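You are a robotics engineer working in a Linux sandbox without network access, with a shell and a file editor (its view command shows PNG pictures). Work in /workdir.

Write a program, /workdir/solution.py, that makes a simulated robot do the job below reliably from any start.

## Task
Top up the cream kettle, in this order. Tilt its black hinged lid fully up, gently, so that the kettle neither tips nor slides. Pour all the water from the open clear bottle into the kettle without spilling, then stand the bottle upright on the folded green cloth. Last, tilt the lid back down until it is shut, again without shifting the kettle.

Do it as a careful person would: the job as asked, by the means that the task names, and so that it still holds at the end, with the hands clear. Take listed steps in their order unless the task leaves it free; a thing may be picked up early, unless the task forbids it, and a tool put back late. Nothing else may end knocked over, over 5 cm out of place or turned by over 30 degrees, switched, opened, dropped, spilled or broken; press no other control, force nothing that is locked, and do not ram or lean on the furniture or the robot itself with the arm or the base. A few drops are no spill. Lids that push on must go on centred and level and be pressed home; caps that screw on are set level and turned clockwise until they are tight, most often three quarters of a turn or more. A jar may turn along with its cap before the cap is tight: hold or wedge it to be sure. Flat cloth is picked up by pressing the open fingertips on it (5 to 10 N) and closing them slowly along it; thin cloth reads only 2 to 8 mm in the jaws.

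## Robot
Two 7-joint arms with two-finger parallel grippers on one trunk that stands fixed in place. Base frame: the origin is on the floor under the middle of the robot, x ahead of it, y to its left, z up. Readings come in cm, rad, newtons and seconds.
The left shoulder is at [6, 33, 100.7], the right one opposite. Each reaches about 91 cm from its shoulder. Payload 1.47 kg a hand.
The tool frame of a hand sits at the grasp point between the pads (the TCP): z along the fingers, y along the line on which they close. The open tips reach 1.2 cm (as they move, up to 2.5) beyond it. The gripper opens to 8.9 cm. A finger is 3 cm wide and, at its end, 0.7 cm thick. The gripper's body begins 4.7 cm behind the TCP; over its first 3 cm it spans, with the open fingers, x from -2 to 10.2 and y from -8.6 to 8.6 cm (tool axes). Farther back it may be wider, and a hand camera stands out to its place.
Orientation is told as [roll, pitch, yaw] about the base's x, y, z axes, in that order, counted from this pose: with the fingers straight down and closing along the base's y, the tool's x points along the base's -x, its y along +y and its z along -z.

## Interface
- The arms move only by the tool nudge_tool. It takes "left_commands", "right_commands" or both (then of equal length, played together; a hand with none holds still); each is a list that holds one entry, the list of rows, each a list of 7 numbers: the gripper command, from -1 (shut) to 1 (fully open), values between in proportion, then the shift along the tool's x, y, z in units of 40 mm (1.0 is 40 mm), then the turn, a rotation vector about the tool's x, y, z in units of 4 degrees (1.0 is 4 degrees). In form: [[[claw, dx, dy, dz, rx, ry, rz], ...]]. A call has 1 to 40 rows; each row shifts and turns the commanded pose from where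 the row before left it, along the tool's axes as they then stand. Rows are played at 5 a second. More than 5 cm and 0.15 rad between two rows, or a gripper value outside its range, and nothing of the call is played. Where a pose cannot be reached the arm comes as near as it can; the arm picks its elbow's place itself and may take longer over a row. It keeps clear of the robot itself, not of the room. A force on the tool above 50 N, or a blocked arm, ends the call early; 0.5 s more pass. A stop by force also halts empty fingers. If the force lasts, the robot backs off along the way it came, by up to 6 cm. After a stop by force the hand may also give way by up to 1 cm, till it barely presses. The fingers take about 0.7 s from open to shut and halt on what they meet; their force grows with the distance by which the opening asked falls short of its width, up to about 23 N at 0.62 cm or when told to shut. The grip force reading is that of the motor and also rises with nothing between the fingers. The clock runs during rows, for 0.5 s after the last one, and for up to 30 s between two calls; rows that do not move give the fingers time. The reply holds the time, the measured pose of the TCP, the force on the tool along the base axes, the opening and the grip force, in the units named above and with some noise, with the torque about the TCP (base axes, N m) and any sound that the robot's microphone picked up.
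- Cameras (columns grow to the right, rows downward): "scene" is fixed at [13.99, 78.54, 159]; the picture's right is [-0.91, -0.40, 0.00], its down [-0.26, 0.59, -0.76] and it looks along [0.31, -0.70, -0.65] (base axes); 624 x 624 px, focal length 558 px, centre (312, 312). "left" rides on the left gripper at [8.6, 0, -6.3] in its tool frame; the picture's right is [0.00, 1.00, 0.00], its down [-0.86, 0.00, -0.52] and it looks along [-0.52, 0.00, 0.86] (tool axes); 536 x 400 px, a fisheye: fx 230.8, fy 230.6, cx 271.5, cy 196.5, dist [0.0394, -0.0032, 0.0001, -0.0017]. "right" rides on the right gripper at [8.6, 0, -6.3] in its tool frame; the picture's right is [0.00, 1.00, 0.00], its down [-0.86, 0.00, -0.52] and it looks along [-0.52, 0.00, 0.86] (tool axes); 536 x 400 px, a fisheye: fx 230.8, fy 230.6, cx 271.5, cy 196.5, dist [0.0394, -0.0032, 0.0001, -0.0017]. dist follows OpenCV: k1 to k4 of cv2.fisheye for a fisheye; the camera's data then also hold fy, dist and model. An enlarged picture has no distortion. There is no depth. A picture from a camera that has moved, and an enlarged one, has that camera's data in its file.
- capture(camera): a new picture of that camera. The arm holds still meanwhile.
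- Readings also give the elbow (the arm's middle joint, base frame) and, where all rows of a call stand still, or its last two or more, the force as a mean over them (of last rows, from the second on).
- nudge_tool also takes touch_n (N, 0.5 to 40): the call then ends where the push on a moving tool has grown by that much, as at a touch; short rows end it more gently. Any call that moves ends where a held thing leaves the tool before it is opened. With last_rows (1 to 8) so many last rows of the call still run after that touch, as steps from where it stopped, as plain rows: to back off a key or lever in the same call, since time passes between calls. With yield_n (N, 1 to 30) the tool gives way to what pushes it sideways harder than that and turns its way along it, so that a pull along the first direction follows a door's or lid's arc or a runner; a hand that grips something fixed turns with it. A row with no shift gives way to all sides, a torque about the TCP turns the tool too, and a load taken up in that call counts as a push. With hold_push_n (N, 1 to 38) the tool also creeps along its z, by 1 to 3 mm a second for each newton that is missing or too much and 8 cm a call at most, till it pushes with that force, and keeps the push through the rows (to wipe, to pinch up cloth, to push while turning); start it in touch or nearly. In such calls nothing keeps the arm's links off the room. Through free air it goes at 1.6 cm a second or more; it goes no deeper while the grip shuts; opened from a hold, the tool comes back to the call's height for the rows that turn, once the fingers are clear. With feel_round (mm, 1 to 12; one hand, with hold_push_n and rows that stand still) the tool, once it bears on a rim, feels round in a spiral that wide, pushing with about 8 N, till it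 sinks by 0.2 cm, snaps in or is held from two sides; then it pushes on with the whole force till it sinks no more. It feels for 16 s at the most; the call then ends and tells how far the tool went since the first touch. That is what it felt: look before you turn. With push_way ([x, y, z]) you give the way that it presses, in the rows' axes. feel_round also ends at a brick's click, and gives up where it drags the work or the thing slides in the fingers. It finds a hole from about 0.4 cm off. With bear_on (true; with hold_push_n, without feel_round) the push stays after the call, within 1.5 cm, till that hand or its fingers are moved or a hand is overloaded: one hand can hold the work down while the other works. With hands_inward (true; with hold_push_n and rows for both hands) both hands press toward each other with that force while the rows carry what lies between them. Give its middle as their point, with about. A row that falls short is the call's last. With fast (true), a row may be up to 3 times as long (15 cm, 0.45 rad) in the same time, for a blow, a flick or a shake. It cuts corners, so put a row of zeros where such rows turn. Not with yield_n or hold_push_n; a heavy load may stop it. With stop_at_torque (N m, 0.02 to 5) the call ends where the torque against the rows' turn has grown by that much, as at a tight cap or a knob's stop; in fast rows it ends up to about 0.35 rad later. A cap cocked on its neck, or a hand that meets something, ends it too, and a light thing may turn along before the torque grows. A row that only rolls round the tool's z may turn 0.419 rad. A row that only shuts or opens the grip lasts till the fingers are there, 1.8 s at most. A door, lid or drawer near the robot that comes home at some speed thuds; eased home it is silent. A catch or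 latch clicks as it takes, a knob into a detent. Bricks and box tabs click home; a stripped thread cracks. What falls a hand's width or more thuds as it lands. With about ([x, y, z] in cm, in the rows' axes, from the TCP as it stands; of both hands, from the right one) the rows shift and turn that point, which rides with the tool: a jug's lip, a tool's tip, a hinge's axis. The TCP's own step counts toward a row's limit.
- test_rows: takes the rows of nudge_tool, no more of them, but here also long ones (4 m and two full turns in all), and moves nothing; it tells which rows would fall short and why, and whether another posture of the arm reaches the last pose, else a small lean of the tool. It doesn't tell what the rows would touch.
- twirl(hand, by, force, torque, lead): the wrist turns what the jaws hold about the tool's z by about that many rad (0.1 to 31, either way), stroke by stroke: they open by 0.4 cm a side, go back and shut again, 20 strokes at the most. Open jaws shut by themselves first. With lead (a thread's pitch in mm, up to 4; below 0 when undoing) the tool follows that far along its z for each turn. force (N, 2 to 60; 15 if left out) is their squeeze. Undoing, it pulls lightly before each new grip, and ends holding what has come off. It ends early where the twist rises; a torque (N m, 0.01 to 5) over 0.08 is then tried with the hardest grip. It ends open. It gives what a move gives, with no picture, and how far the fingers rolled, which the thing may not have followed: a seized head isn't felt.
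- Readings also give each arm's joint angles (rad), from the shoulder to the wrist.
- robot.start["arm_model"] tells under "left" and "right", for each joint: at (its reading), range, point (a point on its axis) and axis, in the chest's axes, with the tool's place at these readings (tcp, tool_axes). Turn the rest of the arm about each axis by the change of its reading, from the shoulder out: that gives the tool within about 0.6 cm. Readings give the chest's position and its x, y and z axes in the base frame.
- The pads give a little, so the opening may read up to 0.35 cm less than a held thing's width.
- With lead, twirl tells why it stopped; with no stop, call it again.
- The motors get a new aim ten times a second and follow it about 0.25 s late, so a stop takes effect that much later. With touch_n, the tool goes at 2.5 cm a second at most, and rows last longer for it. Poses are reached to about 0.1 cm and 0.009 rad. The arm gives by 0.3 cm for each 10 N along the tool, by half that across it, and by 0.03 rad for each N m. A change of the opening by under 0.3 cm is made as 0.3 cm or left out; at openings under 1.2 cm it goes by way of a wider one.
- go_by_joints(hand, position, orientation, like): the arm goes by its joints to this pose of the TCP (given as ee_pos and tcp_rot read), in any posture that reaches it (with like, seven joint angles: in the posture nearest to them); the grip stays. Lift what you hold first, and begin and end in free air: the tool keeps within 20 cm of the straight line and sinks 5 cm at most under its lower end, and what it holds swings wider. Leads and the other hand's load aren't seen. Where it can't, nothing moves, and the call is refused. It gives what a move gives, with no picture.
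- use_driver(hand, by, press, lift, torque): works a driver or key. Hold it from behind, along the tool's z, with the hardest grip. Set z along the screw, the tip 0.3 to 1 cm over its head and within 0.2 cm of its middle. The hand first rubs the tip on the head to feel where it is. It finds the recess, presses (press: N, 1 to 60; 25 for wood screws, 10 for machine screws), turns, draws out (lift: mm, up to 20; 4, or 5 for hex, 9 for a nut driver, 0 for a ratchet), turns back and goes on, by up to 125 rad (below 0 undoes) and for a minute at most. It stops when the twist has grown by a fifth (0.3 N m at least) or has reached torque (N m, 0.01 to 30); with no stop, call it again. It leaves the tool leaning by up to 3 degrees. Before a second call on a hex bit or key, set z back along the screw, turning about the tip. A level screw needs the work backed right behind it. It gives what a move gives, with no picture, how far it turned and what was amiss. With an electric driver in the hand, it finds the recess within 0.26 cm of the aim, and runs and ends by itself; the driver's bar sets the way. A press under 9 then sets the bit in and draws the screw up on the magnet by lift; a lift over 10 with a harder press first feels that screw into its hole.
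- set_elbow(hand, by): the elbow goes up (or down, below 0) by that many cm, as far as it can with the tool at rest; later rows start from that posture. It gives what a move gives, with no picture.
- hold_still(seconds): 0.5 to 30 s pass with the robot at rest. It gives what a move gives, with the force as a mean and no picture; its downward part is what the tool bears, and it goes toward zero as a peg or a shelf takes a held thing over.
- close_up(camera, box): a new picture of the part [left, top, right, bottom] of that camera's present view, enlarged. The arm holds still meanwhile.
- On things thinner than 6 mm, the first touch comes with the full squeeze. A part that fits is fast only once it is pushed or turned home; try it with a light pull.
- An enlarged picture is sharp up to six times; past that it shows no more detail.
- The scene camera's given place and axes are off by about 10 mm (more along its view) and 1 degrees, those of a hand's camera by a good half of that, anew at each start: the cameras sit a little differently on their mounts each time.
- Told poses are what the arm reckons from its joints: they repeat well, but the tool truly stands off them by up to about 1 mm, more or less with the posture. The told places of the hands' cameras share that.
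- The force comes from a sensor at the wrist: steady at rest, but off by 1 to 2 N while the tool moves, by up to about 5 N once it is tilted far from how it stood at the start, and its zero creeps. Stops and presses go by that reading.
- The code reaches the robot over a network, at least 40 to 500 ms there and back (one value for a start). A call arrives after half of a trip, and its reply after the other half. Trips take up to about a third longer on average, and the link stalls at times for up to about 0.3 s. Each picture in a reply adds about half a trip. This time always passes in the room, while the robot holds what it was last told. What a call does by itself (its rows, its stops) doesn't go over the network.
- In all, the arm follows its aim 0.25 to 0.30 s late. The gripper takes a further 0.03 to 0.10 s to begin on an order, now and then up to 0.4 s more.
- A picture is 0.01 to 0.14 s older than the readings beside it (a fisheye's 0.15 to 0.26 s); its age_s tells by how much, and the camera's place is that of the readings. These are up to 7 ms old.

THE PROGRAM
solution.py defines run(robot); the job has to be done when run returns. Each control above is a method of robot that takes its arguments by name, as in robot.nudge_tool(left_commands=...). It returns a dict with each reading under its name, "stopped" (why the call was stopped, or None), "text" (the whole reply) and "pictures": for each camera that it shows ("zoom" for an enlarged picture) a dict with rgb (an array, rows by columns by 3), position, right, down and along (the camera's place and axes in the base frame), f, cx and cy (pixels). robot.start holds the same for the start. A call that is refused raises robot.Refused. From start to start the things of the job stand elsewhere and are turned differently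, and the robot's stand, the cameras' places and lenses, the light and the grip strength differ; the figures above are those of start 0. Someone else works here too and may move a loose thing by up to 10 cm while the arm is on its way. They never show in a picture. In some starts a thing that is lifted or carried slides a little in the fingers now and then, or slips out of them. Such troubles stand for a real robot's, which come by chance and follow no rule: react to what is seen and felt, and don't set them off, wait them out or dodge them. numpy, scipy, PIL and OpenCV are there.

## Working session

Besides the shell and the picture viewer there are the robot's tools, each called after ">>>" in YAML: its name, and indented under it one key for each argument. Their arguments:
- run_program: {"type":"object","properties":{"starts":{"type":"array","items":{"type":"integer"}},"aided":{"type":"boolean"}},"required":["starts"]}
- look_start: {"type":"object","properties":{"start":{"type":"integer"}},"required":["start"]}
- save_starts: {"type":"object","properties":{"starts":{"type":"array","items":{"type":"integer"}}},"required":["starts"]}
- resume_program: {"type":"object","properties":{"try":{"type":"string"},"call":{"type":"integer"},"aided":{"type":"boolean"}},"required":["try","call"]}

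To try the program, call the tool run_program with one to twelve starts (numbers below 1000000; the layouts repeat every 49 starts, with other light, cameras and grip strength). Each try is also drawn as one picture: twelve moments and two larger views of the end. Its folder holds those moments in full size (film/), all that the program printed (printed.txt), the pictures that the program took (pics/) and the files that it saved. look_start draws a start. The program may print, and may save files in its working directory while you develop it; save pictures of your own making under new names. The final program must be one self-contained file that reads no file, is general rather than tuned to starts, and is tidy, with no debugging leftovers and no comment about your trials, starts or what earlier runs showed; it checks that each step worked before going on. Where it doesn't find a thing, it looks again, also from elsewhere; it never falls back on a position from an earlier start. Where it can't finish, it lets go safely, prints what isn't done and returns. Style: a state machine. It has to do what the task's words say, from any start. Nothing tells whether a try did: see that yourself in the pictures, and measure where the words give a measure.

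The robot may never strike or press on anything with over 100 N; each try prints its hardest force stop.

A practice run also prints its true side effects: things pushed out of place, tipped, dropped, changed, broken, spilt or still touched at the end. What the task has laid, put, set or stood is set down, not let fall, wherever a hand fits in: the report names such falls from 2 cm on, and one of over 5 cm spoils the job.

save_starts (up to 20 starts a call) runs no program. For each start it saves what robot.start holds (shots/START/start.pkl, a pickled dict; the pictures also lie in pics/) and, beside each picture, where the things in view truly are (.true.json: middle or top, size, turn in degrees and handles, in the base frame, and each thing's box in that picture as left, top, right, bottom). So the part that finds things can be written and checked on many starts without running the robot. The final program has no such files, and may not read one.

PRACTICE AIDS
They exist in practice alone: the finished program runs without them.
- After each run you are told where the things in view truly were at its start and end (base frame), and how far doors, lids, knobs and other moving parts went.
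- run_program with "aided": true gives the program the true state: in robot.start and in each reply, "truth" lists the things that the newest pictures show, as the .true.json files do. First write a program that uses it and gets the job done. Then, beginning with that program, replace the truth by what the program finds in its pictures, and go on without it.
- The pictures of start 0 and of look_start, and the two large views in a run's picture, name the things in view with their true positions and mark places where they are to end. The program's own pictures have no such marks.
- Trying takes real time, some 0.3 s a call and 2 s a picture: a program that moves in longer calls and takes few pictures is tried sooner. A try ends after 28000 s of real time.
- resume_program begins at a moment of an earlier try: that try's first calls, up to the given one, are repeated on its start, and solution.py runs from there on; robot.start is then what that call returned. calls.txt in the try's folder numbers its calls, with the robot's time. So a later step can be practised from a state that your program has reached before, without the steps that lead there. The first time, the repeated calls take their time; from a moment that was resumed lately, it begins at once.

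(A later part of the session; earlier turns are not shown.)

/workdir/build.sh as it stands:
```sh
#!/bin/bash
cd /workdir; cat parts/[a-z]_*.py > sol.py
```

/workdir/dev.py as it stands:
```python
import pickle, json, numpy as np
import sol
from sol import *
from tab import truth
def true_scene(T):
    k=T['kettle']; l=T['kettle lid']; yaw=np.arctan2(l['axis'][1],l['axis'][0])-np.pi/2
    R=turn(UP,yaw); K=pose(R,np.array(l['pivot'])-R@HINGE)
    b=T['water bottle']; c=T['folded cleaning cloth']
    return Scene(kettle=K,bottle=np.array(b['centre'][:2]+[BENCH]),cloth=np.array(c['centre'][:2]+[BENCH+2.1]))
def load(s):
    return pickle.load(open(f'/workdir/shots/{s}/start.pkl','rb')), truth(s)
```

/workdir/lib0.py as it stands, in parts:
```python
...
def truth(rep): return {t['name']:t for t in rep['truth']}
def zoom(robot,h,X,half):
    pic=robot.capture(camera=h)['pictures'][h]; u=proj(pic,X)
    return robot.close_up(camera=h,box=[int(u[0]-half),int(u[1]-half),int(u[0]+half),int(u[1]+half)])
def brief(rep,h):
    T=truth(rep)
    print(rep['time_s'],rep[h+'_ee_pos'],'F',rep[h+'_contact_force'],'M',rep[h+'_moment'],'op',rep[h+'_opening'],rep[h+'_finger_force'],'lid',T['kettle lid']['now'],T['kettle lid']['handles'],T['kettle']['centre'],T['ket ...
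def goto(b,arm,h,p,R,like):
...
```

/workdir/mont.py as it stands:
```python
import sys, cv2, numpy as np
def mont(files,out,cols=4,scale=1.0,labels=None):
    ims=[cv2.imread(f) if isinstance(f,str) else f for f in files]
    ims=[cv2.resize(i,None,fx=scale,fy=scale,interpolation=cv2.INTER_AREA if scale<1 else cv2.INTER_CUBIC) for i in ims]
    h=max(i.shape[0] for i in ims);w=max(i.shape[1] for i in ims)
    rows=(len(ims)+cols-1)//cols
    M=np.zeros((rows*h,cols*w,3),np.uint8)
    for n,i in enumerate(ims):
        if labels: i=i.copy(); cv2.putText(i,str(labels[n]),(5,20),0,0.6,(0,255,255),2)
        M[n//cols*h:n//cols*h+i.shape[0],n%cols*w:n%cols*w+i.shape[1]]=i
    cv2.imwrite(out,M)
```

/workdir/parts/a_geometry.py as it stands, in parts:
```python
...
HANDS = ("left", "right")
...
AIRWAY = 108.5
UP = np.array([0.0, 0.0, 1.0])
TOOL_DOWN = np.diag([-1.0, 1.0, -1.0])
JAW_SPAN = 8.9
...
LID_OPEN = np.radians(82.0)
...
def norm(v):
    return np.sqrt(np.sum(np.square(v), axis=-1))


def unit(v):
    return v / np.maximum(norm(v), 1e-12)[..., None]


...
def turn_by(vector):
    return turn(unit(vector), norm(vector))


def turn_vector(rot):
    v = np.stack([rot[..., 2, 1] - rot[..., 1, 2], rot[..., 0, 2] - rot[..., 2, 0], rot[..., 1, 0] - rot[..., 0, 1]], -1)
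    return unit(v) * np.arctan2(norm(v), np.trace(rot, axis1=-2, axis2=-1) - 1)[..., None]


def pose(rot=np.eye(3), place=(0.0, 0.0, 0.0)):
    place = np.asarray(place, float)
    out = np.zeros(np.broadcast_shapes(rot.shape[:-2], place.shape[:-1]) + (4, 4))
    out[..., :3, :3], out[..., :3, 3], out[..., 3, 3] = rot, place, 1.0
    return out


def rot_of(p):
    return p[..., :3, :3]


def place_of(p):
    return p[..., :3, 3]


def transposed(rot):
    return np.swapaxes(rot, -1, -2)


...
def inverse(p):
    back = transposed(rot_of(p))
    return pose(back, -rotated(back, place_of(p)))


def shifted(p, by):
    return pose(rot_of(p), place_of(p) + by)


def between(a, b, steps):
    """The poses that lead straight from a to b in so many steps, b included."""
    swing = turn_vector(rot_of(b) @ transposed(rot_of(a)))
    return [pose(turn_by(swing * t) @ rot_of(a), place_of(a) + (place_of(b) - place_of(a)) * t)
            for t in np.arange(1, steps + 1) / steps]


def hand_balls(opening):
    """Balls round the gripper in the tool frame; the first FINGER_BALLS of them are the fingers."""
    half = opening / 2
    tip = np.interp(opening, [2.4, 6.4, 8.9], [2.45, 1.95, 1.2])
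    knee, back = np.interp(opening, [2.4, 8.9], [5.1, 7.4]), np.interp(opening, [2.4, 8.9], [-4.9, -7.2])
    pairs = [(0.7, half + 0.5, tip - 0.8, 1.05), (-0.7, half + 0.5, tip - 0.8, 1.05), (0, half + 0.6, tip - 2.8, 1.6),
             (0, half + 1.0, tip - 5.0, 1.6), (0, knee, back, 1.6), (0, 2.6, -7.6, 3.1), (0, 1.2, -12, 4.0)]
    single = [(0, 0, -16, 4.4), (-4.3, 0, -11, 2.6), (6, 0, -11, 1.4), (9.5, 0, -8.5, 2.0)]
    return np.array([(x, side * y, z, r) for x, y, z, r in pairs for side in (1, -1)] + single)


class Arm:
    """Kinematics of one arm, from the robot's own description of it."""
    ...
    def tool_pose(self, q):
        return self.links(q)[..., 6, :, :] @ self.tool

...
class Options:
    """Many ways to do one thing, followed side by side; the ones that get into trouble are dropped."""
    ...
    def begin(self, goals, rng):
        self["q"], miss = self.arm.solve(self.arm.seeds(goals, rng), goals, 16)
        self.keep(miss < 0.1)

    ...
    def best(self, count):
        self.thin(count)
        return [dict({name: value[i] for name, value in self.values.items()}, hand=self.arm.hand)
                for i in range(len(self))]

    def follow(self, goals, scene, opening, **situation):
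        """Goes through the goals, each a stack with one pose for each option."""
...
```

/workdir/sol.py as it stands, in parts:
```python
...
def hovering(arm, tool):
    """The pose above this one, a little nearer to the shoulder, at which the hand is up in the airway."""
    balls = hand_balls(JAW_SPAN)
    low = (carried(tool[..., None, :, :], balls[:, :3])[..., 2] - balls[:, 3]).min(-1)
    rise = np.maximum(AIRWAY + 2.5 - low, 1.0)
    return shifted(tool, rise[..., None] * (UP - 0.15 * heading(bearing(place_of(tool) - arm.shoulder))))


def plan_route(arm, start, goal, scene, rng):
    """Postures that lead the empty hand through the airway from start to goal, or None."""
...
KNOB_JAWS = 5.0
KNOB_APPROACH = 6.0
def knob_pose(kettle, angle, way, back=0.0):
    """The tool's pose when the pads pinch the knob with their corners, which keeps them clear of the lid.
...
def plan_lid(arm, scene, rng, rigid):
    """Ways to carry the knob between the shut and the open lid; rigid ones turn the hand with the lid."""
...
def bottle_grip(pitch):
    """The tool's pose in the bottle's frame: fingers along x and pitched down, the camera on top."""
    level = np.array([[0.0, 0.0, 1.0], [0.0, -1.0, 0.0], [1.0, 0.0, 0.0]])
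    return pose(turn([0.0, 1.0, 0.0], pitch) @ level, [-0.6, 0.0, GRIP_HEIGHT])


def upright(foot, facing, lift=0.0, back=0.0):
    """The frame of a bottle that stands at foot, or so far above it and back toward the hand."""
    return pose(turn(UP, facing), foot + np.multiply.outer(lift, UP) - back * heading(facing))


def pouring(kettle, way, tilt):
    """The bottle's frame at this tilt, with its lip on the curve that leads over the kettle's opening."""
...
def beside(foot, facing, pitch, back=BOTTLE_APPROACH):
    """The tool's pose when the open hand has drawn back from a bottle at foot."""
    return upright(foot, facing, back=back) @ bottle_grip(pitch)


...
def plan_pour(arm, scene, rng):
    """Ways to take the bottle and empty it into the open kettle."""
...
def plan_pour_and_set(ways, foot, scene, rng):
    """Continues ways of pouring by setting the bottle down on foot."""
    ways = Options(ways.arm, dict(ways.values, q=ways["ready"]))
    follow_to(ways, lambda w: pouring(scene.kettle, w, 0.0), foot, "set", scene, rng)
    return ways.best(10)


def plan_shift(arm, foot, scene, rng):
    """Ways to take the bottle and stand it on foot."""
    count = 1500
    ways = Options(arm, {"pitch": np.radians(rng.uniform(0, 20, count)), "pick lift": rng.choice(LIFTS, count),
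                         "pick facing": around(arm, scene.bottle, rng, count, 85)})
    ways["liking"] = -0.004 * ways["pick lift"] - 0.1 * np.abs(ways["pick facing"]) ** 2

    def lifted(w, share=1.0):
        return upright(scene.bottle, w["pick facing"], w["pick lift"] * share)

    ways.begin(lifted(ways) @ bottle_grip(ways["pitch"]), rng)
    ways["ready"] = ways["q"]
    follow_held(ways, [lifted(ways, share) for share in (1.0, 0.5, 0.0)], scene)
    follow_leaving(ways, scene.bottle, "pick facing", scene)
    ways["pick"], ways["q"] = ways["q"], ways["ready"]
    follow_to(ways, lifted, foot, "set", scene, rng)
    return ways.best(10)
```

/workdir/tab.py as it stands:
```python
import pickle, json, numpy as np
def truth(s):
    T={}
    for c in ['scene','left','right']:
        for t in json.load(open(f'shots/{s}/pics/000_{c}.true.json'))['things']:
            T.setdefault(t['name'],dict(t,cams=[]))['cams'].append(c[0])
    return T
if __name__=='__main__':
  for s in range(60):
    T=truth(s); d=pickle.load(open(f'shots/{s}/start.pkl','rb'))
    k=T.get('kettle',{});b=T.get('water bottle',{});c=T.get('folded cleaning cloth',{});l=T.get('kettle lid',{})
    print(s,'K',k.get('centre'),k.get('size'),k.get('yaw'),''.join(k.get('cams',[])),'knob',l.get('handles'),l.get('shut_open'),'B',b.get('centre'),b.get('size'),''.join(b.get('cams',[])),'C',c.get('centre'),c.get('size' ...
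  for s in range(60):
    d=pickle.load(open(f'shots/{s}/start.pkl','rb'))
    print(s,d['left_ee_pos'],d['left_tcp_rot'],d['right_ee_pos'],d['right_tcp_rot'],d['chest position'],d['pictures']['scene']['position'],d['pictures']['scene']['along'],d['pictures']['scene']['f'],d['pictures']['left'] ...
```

```bash
cd /workdir; cat > parts/c_body.py <<'EOF'


# ------------------------------------------------------------------------------------------------
# Moving
# ------------------------------------------------------------------------------------------------

class Trouble(Exception):
    """A step has not gone as it should."""


def angles_of(rot):
    return Rotation.from_matrix(rot @ TOOL_DOWN).as_euler("xyz")


def paced(start, goals, stride, swing):
    """Evenly timed poses from start through the goals, with a soft start and a soft end."""
    corners = [start, *goals]
    efforts = [max(norm(place_of(b) - place_of(a)) / stride, norm(turn_vector(rot_of(inverse(a) @ b))) / swing, 1e-6)
               for a, b in zip(corners, corners[1:])]
    marks = np.concatenate([[0.0], np.cumsum(efforts)])
    count = int(np.ceil(marks[-1])) + (3 if marks[-1] > 1 else 0)
    speeds = np.minimum(np.minimum(np.arange(1, count + 1), np.arange(count, 0, -1)), 4.0)
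    out = []
    for at in np.interp(np.cumsum(speeds) / speeds.sum() * marks[-1], marks, np.arange(len(marks))):
        leg = min(int(at), len(goals) - 1)
        out.append(blend(corners[leg], corners[leg + 1], at - leg))
    return out


class Body:
    """The two arms, moved by poses instead of rows."""

    def __init__(self, robot):
        self.robot = robot
        self.readings = dict(robot.start)
        self.arms = {hand: Arm(hand, robot.start) for hand in HANDS}
        self.claws = dict.fromkeys(HANDS, 1.0)

    def read(self, hand, name):
        return np.array(self.readings[f"{hand}_{name}"], float)

    def joints(self, hand):
        return self.read(hand, "joint angles")

    def tool(self, hand):
        return pose(Rotation.from_euler("xyz", self.read(hand, "tcp_rot")).as_matrix() @ TOOL_DOWN,
                    self.read(hand, "ee_pos"))

    def note(self, reply):
        self.readings.update(reply)
        return not reply["stopped"]

    def rest(self, seconds):
        self.note(self.robot.hold_still(seconds=seconds))

    def play(self, hand, start, poses, **options):
        """Plays one row for each pose; tells whether nothing stopped them."""
        steps = [inverse(a) @ b for a, b in zip([start, *poses], poses)]
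        rows = [[self.claws[hand], *(place_of(step) / 4.0).tolist(), *(np.degrees(turn_vector(rot_of(step))) / 4.0).tolist()]
                for step in steps]
        return all(self.note(self.robot.nudge_tool(**{f"{hand}_commands": [rows[i:i + 40]]}, **options))
                   for i in range(0, len(rows), 40))

    def glide(self, hand, goals, stride=2.5, swing=0.09, **options):
        """Goes through the goals on straight lines, so many cm and rad in a row."""
        start = self.tool(hand)
        if not self.play(hand, start, paced(start, goals, stride, swing), **options):
            raise Trouble(f"the {hand} hand was stopped: {self.readings['stopped']}")
        if norm(place_of(self.tool(hand)) - place_of(goals[-1])) > 0.8:
            raise Trouble(f"the {hand} hand fell short of its aim")

    def jaws(self, hand, opening, rows=1):
        """Sets the jaws, in so many rows; gives the opening they come to."""
        claws = np.linspace(self.claws[hand], 2 * opening / JAW_SPAN - 1, rows + 1)[1:].tolist()
        self.claws[hand] = claws[-1]
        self.note(self.robot.nudge_tool(**{f"{hand}_commands": [[[claw] + [0.0] * 6 for claw in claws + claws[-1:]]]}))
        return float(self.read(hand, "opening"))

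    def swing_joints(self, hand, goal, stride=0.5):
        """Goes straight through joint space, in short hops so that the robot has no other way to choose."""
        start = self.joints(hand)
        hops = int(np.ceil(np.abs(goal - start).max() / stride))
        for q in np.linspace(start, goal, hops + 1)[1:]:
            tool = self.arms[hand].tool_pose(q)
            try:
                free = self.note(self.robot.go_by_joints(hand=hand, position=place_of(tool).tolist(),
                                                         orientation=angles_of(rot_of(tool)).tolist(), like=q.tolist()))
            except self.robot.Refused as refusal:
                if stride < 0.2:
                    raise Trouble(f"the {hand} arm refused its route: {refusal}") from refusal
                self.swing_joints(hand, q, stride / 2)
                continue
            if not free:
                raise Trouble(f"the {hand} arm was stopped: {self.readings['stopped']}")

    def balls(self, hand):
        limb, palm, _ = self.arms[hand].balls(self.joints(hand), float(self.read(hand, "opening")))
        return np.concatenate([limb[0], palm[0]]), np.concatenate([limb[1], palm[1]])
EOF
python - <<'EOF'
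p='/workdir/parts/a_geometry.py'; s=open(p).read()
old=s[s.index('def between('):s.index('def hand_balls')]
new='''def blend(a, b, share):
    swing = turn_vector(rot_of(b) @ transposed(rot_of(a)))
    return pose(turn_by(swing * share) @ rot_of(a), place_of(a) + (place_of(b) - place_of(a)) * share)


def between(a, b, steps):
    """The poses that lead straight from a to b in so many steps, b included."""
    return [blend(a, b, share) for share in np.arange(1, steps + 1) / steps]


'''
s=s.replace(old,new); open(p,'w').write(s)
EOF
./build.sh
cat > exp.py <<'EOF'
"""Experiment helpers (aided)."""
import pickle
from sol import *
from dev import true_scene
D=np.degrees
def T(b): return {t['name']:t for t in b.readings['truth']}
class Log:
    def __init__(s,robot): s.r=robot; s.start=robot.start; s.Refused=robot.Refused; s.log=[]
    def __getattr__(s,n):
        f=getattr(s.r,n)
        def g(**k):
            rep=f(**k); s.log.append((n,k,{a:b for a,b in rep.items() if a not in('pictures',)})); return rep
        return g
    def save(s): pickle.dump(s.log,open('log.pkl','wb'))
def other(h): return HANDS[1-HANDS.index(h)]
CAM=pose(np.column_stack([[0,1,0],unit(np.array([-0.856,0,-0.517])),unit(np.array([-0.517,0,0.856]))]),[8.6,0,-6.3])
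def looking(eye,target,up=UP):
    z=unit(np.array(target,float)-eye); x=unit(np.cross(z,up)); return pose(np.column_stack([x,np.cross(z,x),z]),eye)@inverse(CAM)
def posture(arm,goal,scene,rng,floor=AIRWAY):
    o=Options(arm,{'i':np.zeros(200)}); o.begin(np.tile(goal,(200,1,1)),rng); o.follow([goal],scene,JAW_SPAN,floor=floor)
    o['liking']=-0.05*np.abs(o['q'][:,[2,4,6]]).sum(-1); return o.best(1)[0]['q']
def travel(b,h,q,sc,rng):
    sc=replace(sc,idle_arm=b.balls(other(h)))
    r=plan_route(b.arms[h],b.joints(h),q,sc,rng); print('route',h,len(r),q.round(2))
    for x in r: b.swing_joints(h,x)
    print(' got',b.joints(h))
def park(b,h,sc,rng):
    a=b.arms[h]; travel(b,h,posture(a,looking(np.array([32,a.side*52,138.]),[62,a.side*5,85]),sc,rng),sc,rng)
def brief(b,h,tag=''):
    t=T(b); k=t.get('kettle',{}); l=t.get('kettle lid',{}); w=t.get('water bottle',{})
    print(tag,b.readings['time_s'],'F',b.read(h,'contact_force'),'M',b.read(h,'moment'),'op',b.read(h,'opening'),b.read(h,'finger_force'),'lid',l.get('now'),k.get('centre'),k.get('yaw'),'bottle',{a:c for a,c in w.items() if a not in('name','box','size','yaw','foot_top_z')})
EOF
cat > solution.py <<'EOF'
import sys; sys.path.insert(0,'/workdir')
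from exp import *
def run(robot):
    robot=Log(robot)
    try: go(robot)
    finally: robot.save()
def go(robot):
    b=Body(robot); rng=np.random.default_rng(0); sc=true_scene(T(b))
    for h in HANDS: park(b,h,sc,rng); robot.capture(camera=h)
    h='right'; arm=b.arms[h]
    w=plan_lid(arm,replace(sc,idle_arm=b.balls('left')),rng,True)[0]
    travel(b,h,w['shut'],sc,rng); b.jaws(h,KNOB_JAWS); robot.capture(camera=h); b.rest(0.5); sc=true_scene(T(b))
    b.glide(h,[knob_pose(sc.kettle,0.,w,KNOB_APPROACH)]); robot.capture(camera=h)
    b.glide(h,[knob_pose(sc.kettle,0.,w)],0.5); b.jaws(h,0,8); brief(b,h)
    for a in np.radians([10,20,30,40,50,60,70,76,80,81.5]):
        b.glide(h,[knob_pose(sc.kettle,a,w)],0.5,0.04); brief(b,h)
    b.jaws(h,KNOB_JAWS,6); off=knob_pose(sc.kettle,a,w,KNOB_APPROACH); b.glide(h,[off],0.5); robot.capture(camera=h); b.glide(h,[hovering(arm,off)]); brief(b,h)
    sc.lid=LID_OPEN; park(b,h,sc,rng); robot.capture(camera=h); robot.capture(camera='left'); b.rest(0.5); sc=true_scene(T(b)); sc.lid=LID_OPEN
    h='left'; arm=b.arms[h]; s2=replace(sc,idle_arm=b.balls('right'))
    w=plan_pour_and_set(plan_pour(arm,s2,rng),sc.cloth,s2,rng)[0]; print(w); pickle.dump((w,sc),open('/workdir/way.pkl','wb')) if 0 else None
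    b.jaws(h,JAW_SPAN); travel(b,h,w['pick'],sc,rng); robot.capture(camera=h); b.rest(0.5); sc.bottle=true_scene(T(b)).bottle
    b.glide(h,[beside(sc.bottle,w['pick facing'],w['pitch'])]); robot.capture(camera=h); robot.close_up(camera=h,box=[120,30,420,330]); b.rest(0.5); sc.bottle=true_scene(T(b)).bottle
    G=bottle_grip(w['pitch']); b.glide(h,[upright(sc.bottle,w['pick facing'])@G],0.7); b.rest(1); brief(b,h,'empty')
    b.jaws(h,0,10); brief(b,h,'shut'); robot.capture(camera=h)
    b.glide(h,[upright(sc.bottle,w['pick facing'],3.)@G],0.5); b.rest(1); brief(b,h,'lifted')
    ready=pouring(sc.kettle,w,0.)
    b.glide(h,[upright(sc.bottle,w['pick facing'],w['pick lift'])@G]); b.glide(h,[ready@G]); b.rest(1); brief(b,h,'ready'); robot.capture(camera=h)
    for t in range(10,131,5):
        b.glide(h,[pouring(sc.kettle,w,np.radians(t))@G],1.0,0.03); b.rest(1.5); brief(b,h,f'tilt {t}')
        if t in(60,80,90,100,110,120,130): robot.capture(camera=h); robot.close_up(camera='right',box=[170,100,370,300])
    print(b.readings['text'])
    b.glide(h,[pouring(sc.kettle,w,np.radians(t))@G for t in range(125,-1,-5)],1.5,0.06); b.rest(1); brief(b,h,'back')
    b.glide(h,[upright(sc.cloth,w['set facing'],w['set lift'])@G]); robot.capture(camera=h); b.glide(h,[upright(sc.cloth,w['set facing'],1.5)@G],1.0); brief(b,h)
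    s=b.tool(h); b.play(h,s,[shifted(s,[0,0,-0.1*i]) for i in range(1,30)],touch_n=2); brief(b,h,'down'); print(b.readings['stopped'],b.tool(h)[:3,3])
    b.jaws(h,JAW_SPAN,8); off=beside(sc.cloth,w['set facing'],w['pitch']); b.glide(h,[off],0.7); robot.capture(camera=h); b.glide(h,[hovering(arm,off)]); robot.capture(camera=h); brief(b,h,'end')
EOF
python -c "
from dev import *
d,T=load(0); print(d['arm_model']['right']['range'])"
```

```text
[[-3.05433, 3.05433], [-2.02458, 2.05949], [-3.05433, 3.05433], [-0.05236, 3.15905], [-3.05433, 3.05433], [-1.65806, 3.10669], [-3.05433, 3.05433]]
```

>>> run_program:
  starts: [28]
  aided: true

```text
start 28: the program ran to its end; ended at 258 s after 145 calls; force stops 0; side effects: none; picture: runs/011_start28/film.png
truly, at the start (base frame, cm): kettle lid middle [55.1, -25.3, 95.9], turned to -0.0 degrees (shut 0.0, open 82.0); water bottle middle [63.9, 8.7, 86.6], turned -27.0 degrees; kettle middle [56.7, -27.7, 85.8], turned -54.0 degrees; folded cleaning cloth middle [60.9, 35.3, 77.0], turned -162.0 degrees
truly, at the end (base frame, cm): kettle lid middle [58.1, -29.5, 101.6], turned to 81.9 degrees (shut 0.0, open 82.0); water bottle middle [61.0, 35.3, 88.7], turned 5.0 degrees; kettle middle [56.8, -27.7, 85.8], turned -55.0 degrees; folded cleaning cloth middle [60.9, 35.3, 77.0], turned -162.0 degrees; lid middle [53.0, 5.0, 76.6], turned -90.0 degrees
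truly, parts that move: kettle lid turns from 0 (shut) to 82 (open) degrees: -0 at the start, -0 to 82 on the way, 81.9 at the end; kettle switch turns from 0 (shut) to 14 (open) degrees: -0 at the start, -0 to -0 on the way, 0 at the end
102.9], 'tilt': 100}
tilt 105 202.4 F [ 0.5 -0.5 -0.9] M [0.03 0.   0.07] op 6.17 22.7 lid 81.9 [56.8, -27.7, 85.8] -55.0 bottle {'centre': [59.3, -13.8, 103.7], 'tilt': 104}
tilt 110 206.4 F [ 0.4 -0.5 -0.6] M [0.01 0.01 0.06] op 6.17 22.7 lid 81.9 [56.8, -27.7, 85.8] -55.0 bottle {'centre': [59.1, -14.4, 104.4], 'tilt': 110}
tilt 115 210.9 F [ 0.3 -0.4 -0.5] M [0.02 0.03 0.06] op 6.17 22.1 lid 81.9 [56.8, -27.7, 85.8] -55.0 bottle {'centre': [58.8, -14.9, 105.3], 'tilt': 115}
tilt 120 214.9 F [ 0.6 -0.4 -0.8] M [ 0.   -0.01  0.06] op 6.17 22.4 lid 81.9 [56.8, -27.7, 85.8] -55.0 bottle {'centre': [58.5, -15.6, 106.0], 'tilt': 119}
tilt 125 219.6 F [ 0.1 -0.6 -1. ] M [ 0.01 -0.04  0.09] op 6.17 22.6 lid 81.9 [56.8, -27.7, 85.8] -55.0 bottle {'centre': [58.2, -16.2, 106.8], 'tilt': 125}
tilt 130 223.6 F [ 0.5 -0.7 -0.6] M [0.02 0.01 0.1 ] op 6.17 22.5 lid 81.9 [56.8, -27.7, 85.8] -55.0 bottle {'centre': [57.9, -16.9, 107.5], 'tilt': 130}
time_s: 223.6
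left_ee_pos: [57.74, -16.24, 108.02]
left_tcp_rot: [-1.578, -0.726, 1.492]
left_contact_force: [0.5, -0.7, -0.6]
left_mean force: [0.47, -0.63, -0.63]
left_moment: [0.02, 0.01, 0.1]
left_opening: 6.17
left_finger_force: 22.5
left_joint angles: [0.581, 0.468, 0.497, 1.744, -2.11, 1.176, -0.094]
left_elbow: [19.09, 21.4, 124.78]
right_ee_pos: [34.26, -48.36, 128.22]
right_tcp_rot: [-0.012, 1.353, -2.154]
right_contact_force: [0.0, -0.2, 0.0]
right_mean force: [0.1, -0.29, -0.07]
right_moment: [-0.02, 0.01, -0.04]
right_opening: 5.02
right_finger_force: 0.1
right_joint angles: [-0.113, -0.466, -0.853, 1.93, 0.983, 1.881, -1.681]
right_elbow: [-4.41, -35.79, 128.39]
chest position: [0.0, 0.0, 100.69]
chest axes: [[1.0, 0.0, 0.0], [0.0, 1.0, 0.0], [0.0, 0.0, 1.0]]
back 235.2 F [-0.1 -0.3 -0.7] M [0.02 0.   0.05] op 6.17 22.6 lid 81.9 [56.8, -27.7, 85.8] -55.0 bottle {'centre': [59.5, -13.6, 112.9], 'tilt': 2}
 243.6 F [ 0.1 -0.7 -0.6] M [0.04 0.01 0.07] op 6.17 22.5 lid 81.9 [56.8, -27.7, 85.8] -55.0 bottle {'centre': [60.7, 35.1, 89.6], 'tilt': 2}
down 246.4 F [-0.2 -0.6  0.4] M [0.01 0.   0.04] op 6.17 22.8 lid 81.9 [56.8, -27.7, 85.8] -55.0 bottle {'centre': [60.7, 35.1, 88.7], 'tilt': 2}
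stopped in row 11 (left hand): the force on the tool changed by as much as was asked; the commanded pose now lies on the row's line, as far along as the tool got [60.51 34.83 88.23]
end 257.3 F [ 0.1 -0.6 -0.2] M [ 0.06 -0.02  0.07] op 8.88 0.0 lid 81.9 [56.8, -27.7, 85.8] -55.0 bottle {'centre': [61.0, 35.3, 88.7], 'tilt': 0}
```

View /workdir/runs/011_start28/film.png

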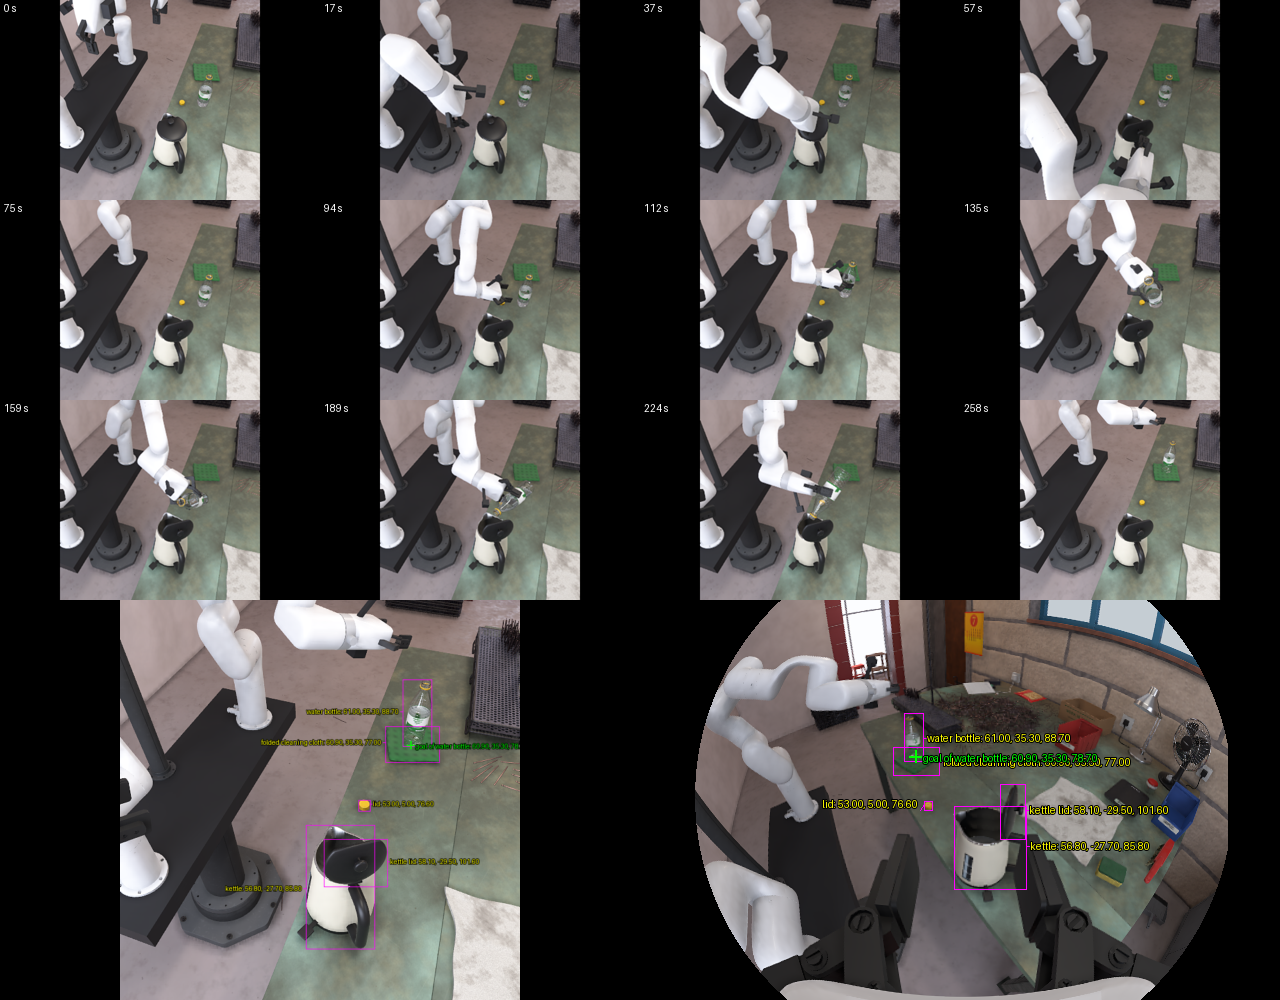

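```bash
cd /workdir; head -62 runs/011_start28/printed.txt | cut -c1-200; ls runs/011_start28/pics/*.png | xargs -n1 basename | tr '\n' ' '
```

```text
route left 1 [ 1.01 -1.64 -0.76  2.02 -0.21  1.33 -0.69]
 got [-0.106 -0.461 -0.86   1.925  0.984  1.883 -1.684]
route right 1 [ 1.02 -1.64 -0.76  2.02 -0.21  1.33 -0.68]
 got [-0.11  -0.461 -0.859  1.925  0.984  1.887 -1.682]
route right 1 [ 0.11 -0.5   0.07  2.26  0.03  0.86  0.02]
 got [ 0.105 -0.503  0.075  2.253  0.026  0.869  0.026]
 29.9 F [ 0.2 -0.1  0.4] M [0.02 0.07 0.  ] op 2.38 21.7 lid 0.0 [56.7, -27.7, 85.8] -54.0 bottle {'centre': [63.9, 8.7, 86.6], 'tilt': 0}
 32.1 F [-1.8 -2.3  0.5] M [-0.13  0.03 -0.07] op 2.38 22.3 lid 9.5 [56.7, -27.6, 85.8] -55.0 bottle {'centre': [63.9, 8.7, 86.6], 'tilt': 0}
 34.5 F [-2.3 -0.7 -0.5] M [-0.03  0.02 -0.05] op 2.38 22.1 lid 19.6 [56.8, -27.6, 85.8] -55.0 bottle {'centre': [63.9, 8.7, 86.6], 'tilt': 0}
 36.8 F [ 0.  -0.5 -3.6] M [ 0.15 -0.03 -0.01] op 2.38 22.6 lid 29.7 [56.8, -27.6, 85.8] -55.0 bottle {'centre': [63.9, 8.7, 86.6], 'tilt': 0}
 39.1 F [ 0.2 -0.6 -5.9] M [ 0.16  0.   -0.03] op 2.38 22.1 lid 39.9 [56.7, -27.6, 85.8] -55.0 bottle {'centre': [63.9, 8.7, 86.6], 'tilt': 0}
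 41.4 F [-0.2 -0.5 -7. ] M [ 0.14 -0.1  -0.03] op 2.38 22.1 lid 50.5 [56.7, -27.5, 85.8] -54.0 bottle {'centre': [63.9, 8.7, 86.6], 'tilt': 0}
 43.7 F [-0.1 -0.8 -7.5] M [-0.03 -0.1  -0.04] op 2.38 22.3 lid 60.3 [56.7, -27.5, 85.8] -55.0 bottle {'centre': [63.9, 8.7, 86.6], 'tilt': 0}
 46.0 F [-0.7  0.1 -9.9] M [-0.16 -0.02 -0.05] op 2.38 22.6 lid 71.1 [56.7, -27.5, 85.8] -54.0 bottle {'centre': [63.9, 8.7, 86.6], 'tilt': 0}
 47.9 F [ -0.2   0.2 -10.2] M [-0.1  -0.12 -0.01] op 2.38 22.2 lid 77.6 [56.8, -27.6, 86.0] -55.0 bottle {'centre': [63.9, 8.7, 86.6], 'tilt': 0}
 49.5 F [ 0.2 -1.6 -7.4] M [-0.29 -0.1  -0.02] op 2.38 21.4 lid 81.5 [56.8, -27.7, 85.9] -55.0 bottle {'centre': [63.9, 8.7, 86.6], 'tilt': 0}
 50.5 F [ 0.8 -1.3 -6.6] M [-0.31 -0.13  0.04] op 2.38 22.4 lid 81.8 [56.8, -27.6, 85.9] -55.0 bottle {'centre': [63.9, 8.7, 86.6], 'tilt': 0}
 59.4 F [-0.1  0.  -1. ] M [ 0.1   0.   -0.04] op 4.95 0.0 lid 82.0 [56.8, -27.7, 85.8] -55.0 bottle {'centre': [63.9, 8.7, 86.6], 'tilt': 0}
route right 1 [ 0.86 -1.49 -0.84  2.02 -0.01  1.31 -0.85]
 got [-0.117 -0.464 -0.853  1.932  0.984  1.883 -1.682]
{'score': np.float64(1.0), 'liking': np.float64(-0.20553485579586245), 'pitch': np.float64(0.26820998165136534), 'pour facing': np.float64(-0.6610794062593457), 'toward': np.float64(-2.004427119481930
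        1.10122645,  1.84777879]), 'ready': array([-0.05260649,  0.36175652,  0.80838487,  1.67439281, -2.3032407 ,
        0.16893784,  2.07521948]), 'pick facing': np.float64(0.436528614144625), 'pick lift': np.float64(8.0), 'pick': array([-0.02338609, -0.18864247,  0.8818765 ,  2.09823911, -1.28589185,
        1.15351445,  1.89855027]), 'set facing': np.float64(0.8774360944518838), 'set lift': np.float64(8.0), 'set': array([-0.26144542, -0.46319372,  0.71755799,  2.31150547, -1.12555936,
        1.10122645,  1.84777879]), 'hand': 'left'}
route left 3 [-0.02 -0.19  0.88  2.1  -1.29  1.15  1.9 ]
 got [-0.026 -0.192  0.885  2.1   -1.285  1.154  1.901]
empty 101.5 F [ 0.  -0.6 -0.2] M [ 0.04 -0.03  0.09] op 8.88 0.1 lid 82.0 [56.8, -27.7, 85.8] -55.0 bottle {'centre': [63.9, 8.7, 86.6], 'tilt': 0}
shut 105.6 F [ 0.4 -0.2  0.5] M [-0.01  0.02  0.09] op 6.27 21.8 lid 82.0 [56.8, -27.7, 85.8] -55.0 bottle {'centre': [63.9, 8.6, 86.7], 'tilt': 0}
lifted 110.0 F [ 0.4 -0.3 -1.8] M [ 0.03 -0.01  0.08] op 6.27 22.2 lid 82.0 [56.8, -27.7, 85.8] -55.0 bottle {'centre': [64.0, 8.7, 89.6], 'tilt': 0}
ready 117.4 F [ 0.4 -0.7 -1.2] M [0.08 0.07 0.05] op 6.27 21.3 lid 82.0 [56.8, -27.7, 85.8] -55.0 bottle {'centre': [59.6, -13.6, 113.2], 'tilt': 0}
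tilt 10 122.2 F [ 0.1 -0.8 -1.3] M [0.06 0.04 0.08] op 6.27 21.8 lid 82.0 [56.8, -27.7, 85.8] -55.0 bottle {'centre': [59.5, -13.9, 110.5], 'tilt': 10}
tilt 15 126.4 F [ 0.  -0.5 -1.1] M [0.05 0.07 0.08] op 6.27 21.8 lid 82.0 [56.8, -27.7, 85.8] -55.0 bottle {'centre': [59.3, -14.2, 109.4], 'tilt': 15}
tilt 20 130.7 F [ 0.1 -0.5 -1.4] M [0.02 0.03 0.07] op 6.27 21.9 lid 82.0 [56.8, -27.7, 85.8] -55.0 bottle {'centre': [59.3, -14.4, 108.2], 'tilt': 20}
tilt 25 134.8 F [ 0.  -0.7 -1.4] M [0.03 0.05 0.09] op 6.2 19.7 lid 82.0 [56.8, -27.7, 85.8] -55.0 bottle {'centre': [59.2, -14.3, 107.0], 'tilt': 25}
tilt 30 138.8 F [-0.3 -0.4 -1.3] M [0.01 0.05 0.07] op 6.2 19.6 lid 82.0 [56.8, -27.7, 85.8] -55.0 bottle {'centre': [59.2, -14.4, 105.8], 'tilt': 30}
tilt 35 143.1 F [ 0.3 -0.5 -1.2] M [0.02 0.08 0.06] op 6.2 19.6 lid 82.0 [56.8, -27.7, 85.8] -55.0 bottle {'centre': [59.1, -14.4, 104.8], 'tilt': 35}
tilt 40 147.1 F [-0.3 -0.9 -1.4] M [0.03 0.03 0.15] op 6.2 20.1 lid 82.0 [56.8, -27.7, 85.8] -55.0 bottle {'centre': [59.2, -14.3, 103.7], 'tilt': 40}
tilt 45 151.2 F [ 0.5 -0.8 -1.5] M [0.   0.05 0.08] op 6.2 19.7 lid 82.0 [56.8, -27.7, 85.8] -55.0 bottle {'centre': [59.3, -14.2, 102.6], 'tilt': 45}
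tilt 50 155.2 F [ 0.  -0.3 -1.8] M [-0.03  0.    0.06] op 6.2 19.8 lid 82.0 [56.8, -27.7, 85.8] -55.0 bottle {'centre': [59.4, -13.8, 101.8], 'tilt': 50}
tilt 55 159.3 F [ 0.3 -0.6 -1.5] M [-0.01  0.06  0.08] op 6.2 18.8 lid 82.0 [56.8, -27.7, 85.8] -55.0 bottle {'centre': [59.6, -13.5, 101.2], 'tilt': 55}
tilt 60 163.5 F [ 0.2 -0.3 -1.6] M [-0.03  0.03  0.04] op 6.17 19.0 lid 82.0 [56.8, -27.7, 85.8] -55.0 bottle {'centre': [59.7, -13.1, 100.4], 'tilt': 60}
tilt 65 167.9 F [-0.1 -0.4 -1.4] M [-0.02  0.04  0.07] op 6.17 18.3 lid 82.0 [56.8, -27.7, 85.8] -55.0 bottle {'centre': [59.8, -12.8, 100.3], 'tilt': 65}
tilt 70 172.0 F [ 0.4 -0.6 -1.5] M [-0.01  0.05  0.06] op 6.17 18.3 lid 82.0 [56.8, -27.7, 85.8] -55.0 bottle {'centre': [59.8, -12.7, 100.3], 'tilt': 69}
tilt 75 176.2 F [ 0.4 -0.7 -1.4] M [0.   0.07 0.1 ] op 6.17 18.5 lid 82.0 [56.8, -27.7, 85.8] -55.0 bottle {'centre': [60.0, -12.6, 100.2], 'tilt': 75}
tilt 80 180.2 F [ 0.  -0.4 -1.8] M [-0.03 -0.01  0.06] op 6.17 18.3 lid 82.0 [56.8, -27.7, 85.8] -55.0 bottle {'centre': [59.8, -12.6, 100.6], 'tilt': 79}
tilt 85 184.9 F [ 0.1 -0.4 -1.5] M [-0.01  0.04  0.05] op 6.17 18.3 lid 82.0 [56.8, -27.7, 85.8] -55.0 bottle {'centre': [59.8, -12.8, 100.9], 'tilt': 85}
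tilt 90 188.9 F [ 0.4 -0.5 -1.8] M [-0.01  0.    0.08] op 6.17 18.6 lid 82.0 [56.8, -27.7, 85.8] -55.0 bottle {'centre': [59.8, -12.8, 101.3], 'tilt': 89}
tilt 95 193.4 F [ 0.3 -0.5 -1.5] M [0.01 0.01 0.07] op 6.17 18.7 lid 82.0 [56.8, -27.7, 85.8] -55.0 bottle {'centre': [59.7, -13.2, 102.1], 'tilt': 95}
tilt 100 197.4 F [ 0.5 -0.7 -1.2] M [ 0.03 -0.03  0.09] op 6.17 18.1 lid 82.0 [56.8, -27.7, 85.8] -55.0 bottle {'centre': [59.5, -13.5, 102.9], 'tilt': 100}
tilt 105 202.4 F [ 0.5 -0.5 -0.9] M [0.03 0.   0.07] op 6.17 22.7 lid 81.9 [56.8, -27.7, 85.8] -55.0 bottle {'centre': [59.3, -13.8, 103.7], 'tilt': 104}
tilt 110 206.4 F [ 0.4 -0.5 -0.6] M [0.01 0.01 0.06] op 6.17 22.7 lid 81.9 [56.8, -27.7, 85.8] -55.0 bottle {'centre': [59.1, -14.4, 104.4], 'tilt': 110}
tilt 115 210.9 F [ 0.3 -0.4 -0.5] M [0.02 0.03 0.06] op 6.17 22.1 lid 81.9 [56.8, -27.7, 85.8] -55.0 bottle {'centre': [58.8, -14.9, 105.3], 'tilt': 115}
tilt 120 214.9 F [ 0.6 -0.4 -0.8] M [ 0.   -0.01  0.06] op 6.17 22.4 lid 81.9 [56.8, -27.7, 85.8] -55.0 bottle {'centre': [58.5, -15.6, 106.0], 'tilt': 119}
tilt 125 219.6 F [ 0.1 -0.6 -1. ] M [ 0.01 -0.04  0.09] op 6.17 22.6 lid 81.9 [56.8, -27.7, 85.8] -55.0 bottle {'centre': [58.2, -16.2, 106.8], 'tilt': 125}
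tilt 130 223.6 F [ 0.5 -0.7 -0.6] M [0.02 0.01 0.1 ] op 6.17 22.5 lid 81.9 [56.8, -27.7, 85.8] -55.0 bottle {'centre': [57.9, -16.9, 107.5], 'tilt': 130}
time_s: 223.6
left_ee_pos: [57.74, -16.24, 108.02]
left_tcp_rot: [-1.578, -0.726, 1.492]
left_contact_force: [0.5, -0.7, -0.6]
left_mean force: [0.47, -0.63, -0.63]
left_moment: [0.02, 0.01, 0.1]
000_left.png 000_right.png 000_scene.png 006_left.png 012_right.png 019_right.png 023_right.png 043_right.png 051_right.png 052_left.png 068_left.png 072_left.png 073_zoom.png 080_left.png 087_left.png 116_left.png 117_zoom.png 128_left.png 129_zoom.png 135_left.png 136_zoom.png 141_left.png 142_zoom.png 148_left.png 149_zoom.png 155_left.png 156_zoom.png 162_left.png 163_zoom.png 169_left.png 175_left.png 177_left.png 
```

```bash
cd /workdir; python -c "
from mont import mont
S=['072_left','073_zoom','087_left','135_left','141_left','148_left','162_left','169_left','175_left']
mont([f'runs/011_start28/pics/{s}.png' for s in S],'view/a.png',3,1.0,S)"
```

```text
(no output)
```

View /workdir/view/a.png

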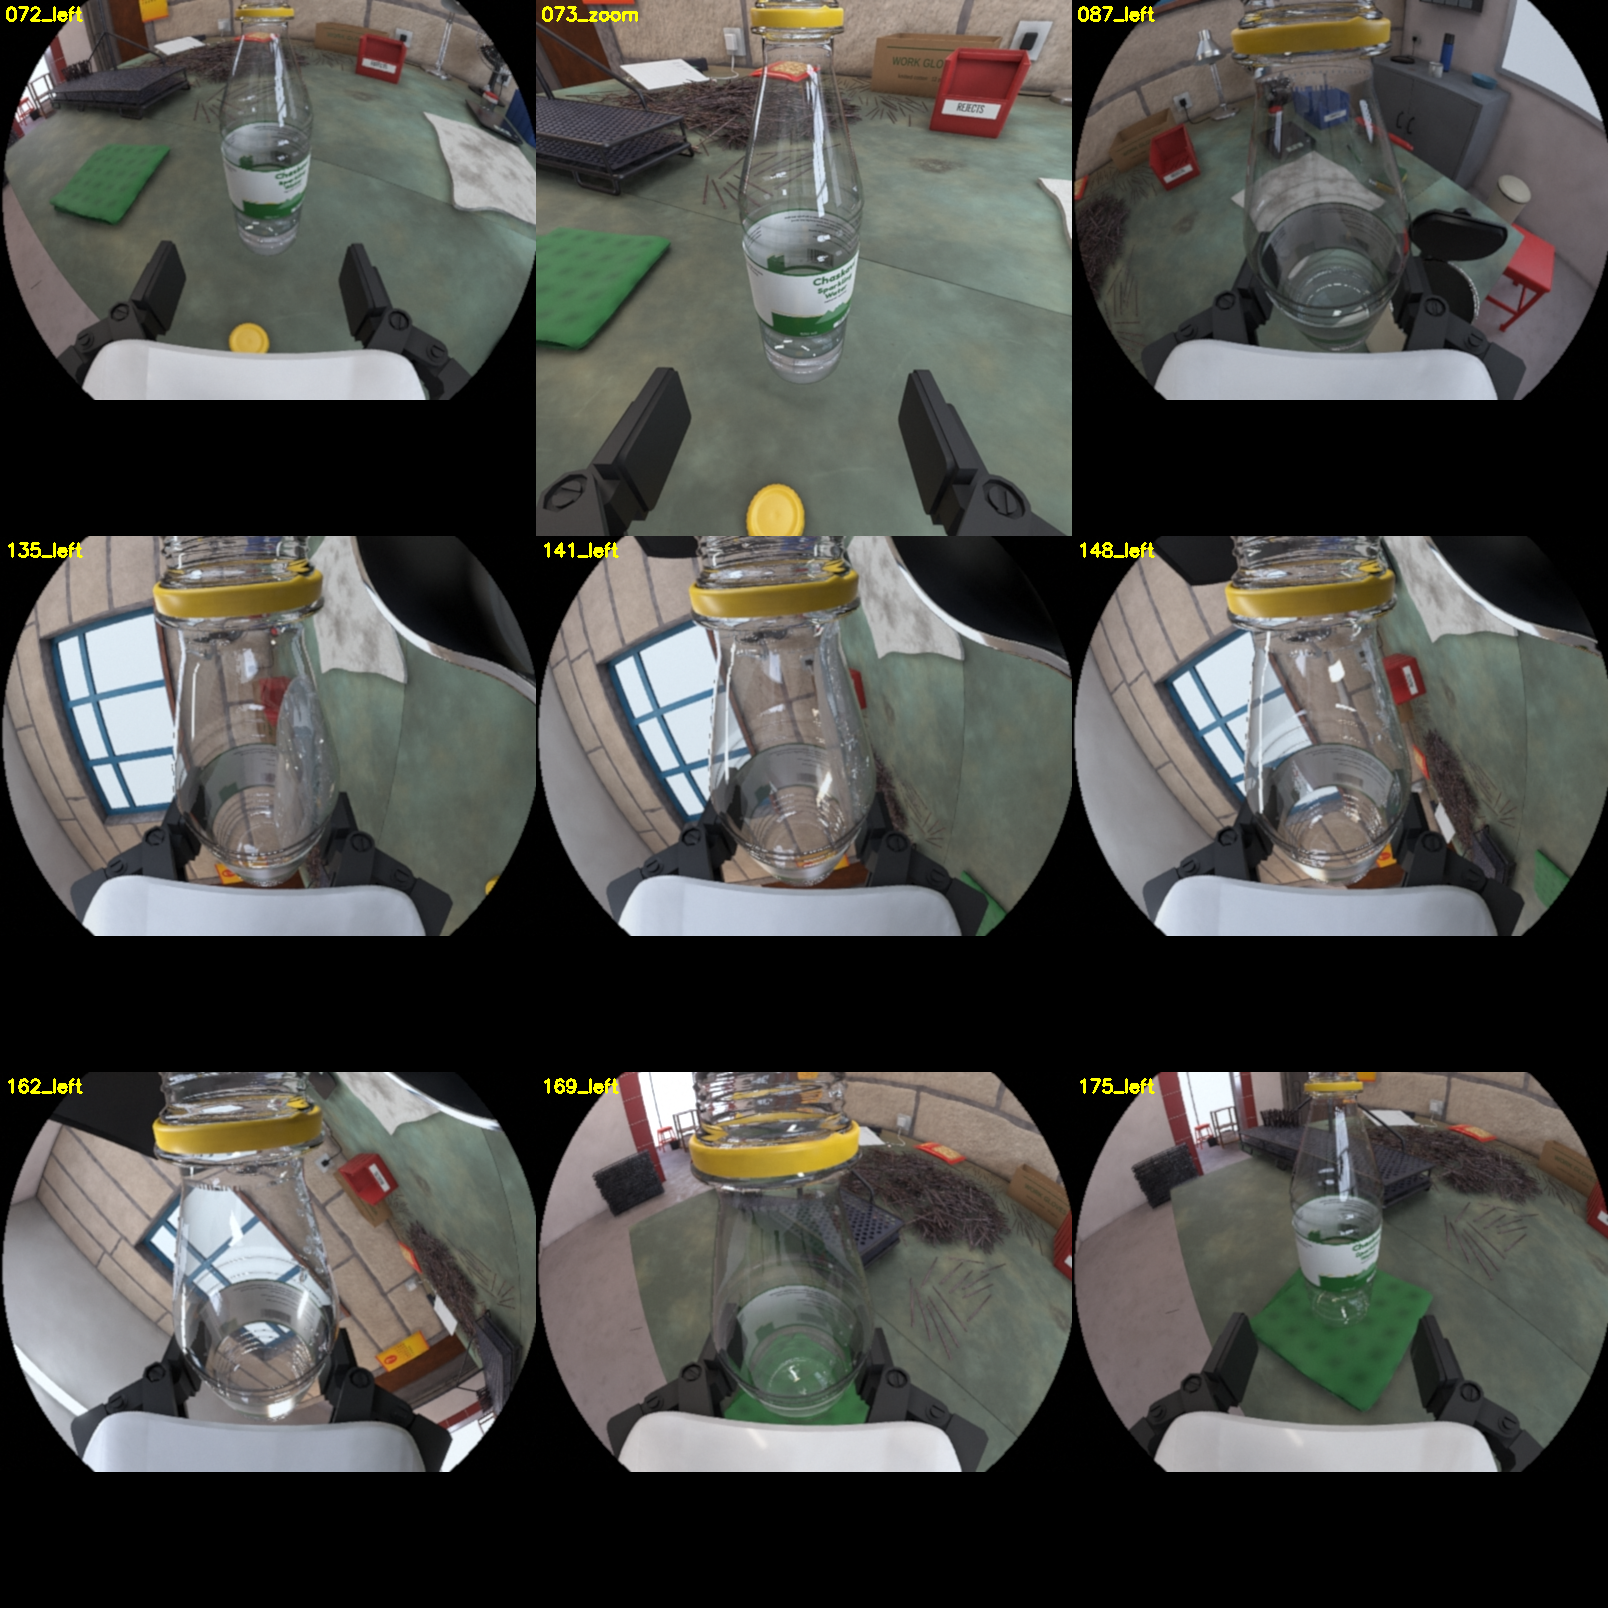

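```bash
cd /workdir; sed -n 84,90p runs/011_start28/calls.txt | cut -c1-150; cat > solution.py <<'EOF'
import sys; sys.path.insert(0,'/workdir')
from exp import *
def run(robot):
    start=pickle.load(open('/workdir/shots/28/start.pkl','rb'))
    b=Body.__new__(Body); b.robot=robot; b.readings=dict(robot.start); b.arms={h:Arm(h,start) for h in HANDS}; b.claws={'left':-1.,'right':0.1}
    from tab import truth
    import os; os.chdir('/workdir'); sc=true_scene(truth(28)); h='left'
    w={'pitch':0.268,'pour facing':-0.661,'toward':-2.0044,'higher':11.}
    G=bottle_grip(w['pitch'])
    b.glide(h,[pouring(sc.kettle,w,np.radians(t))@G for t in range(5,81,5)],1.5,0.06)
    for t in range(85,121,5):
        b.glide(h,[pouring(sc.kettle,w,np.radians(t))@G],1.0,0.02); b.rest(1); print(t,b.read(h,'mean force'),[l for l in b.readings['text'].split('\n') if 'sound' in l or 'hear' in l])
        if t in(100,105): robot.close_up(camera='right',box=[190,60,370,240])
    b.glide(h,[pouring(sc.kettle,w,np.radians(t))@G for t in range(115,-1,-5)],1.5,0.06)
EOF
```

```text
84 149.0 s nudge_tool
85 151.2 s hold_still
86 153.1 s nudge_tool
87 155.2 s hold_still
88 157.1 s nudge_tool
89 159.3 s hold_still
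90 161.4 s nudge_tool
```

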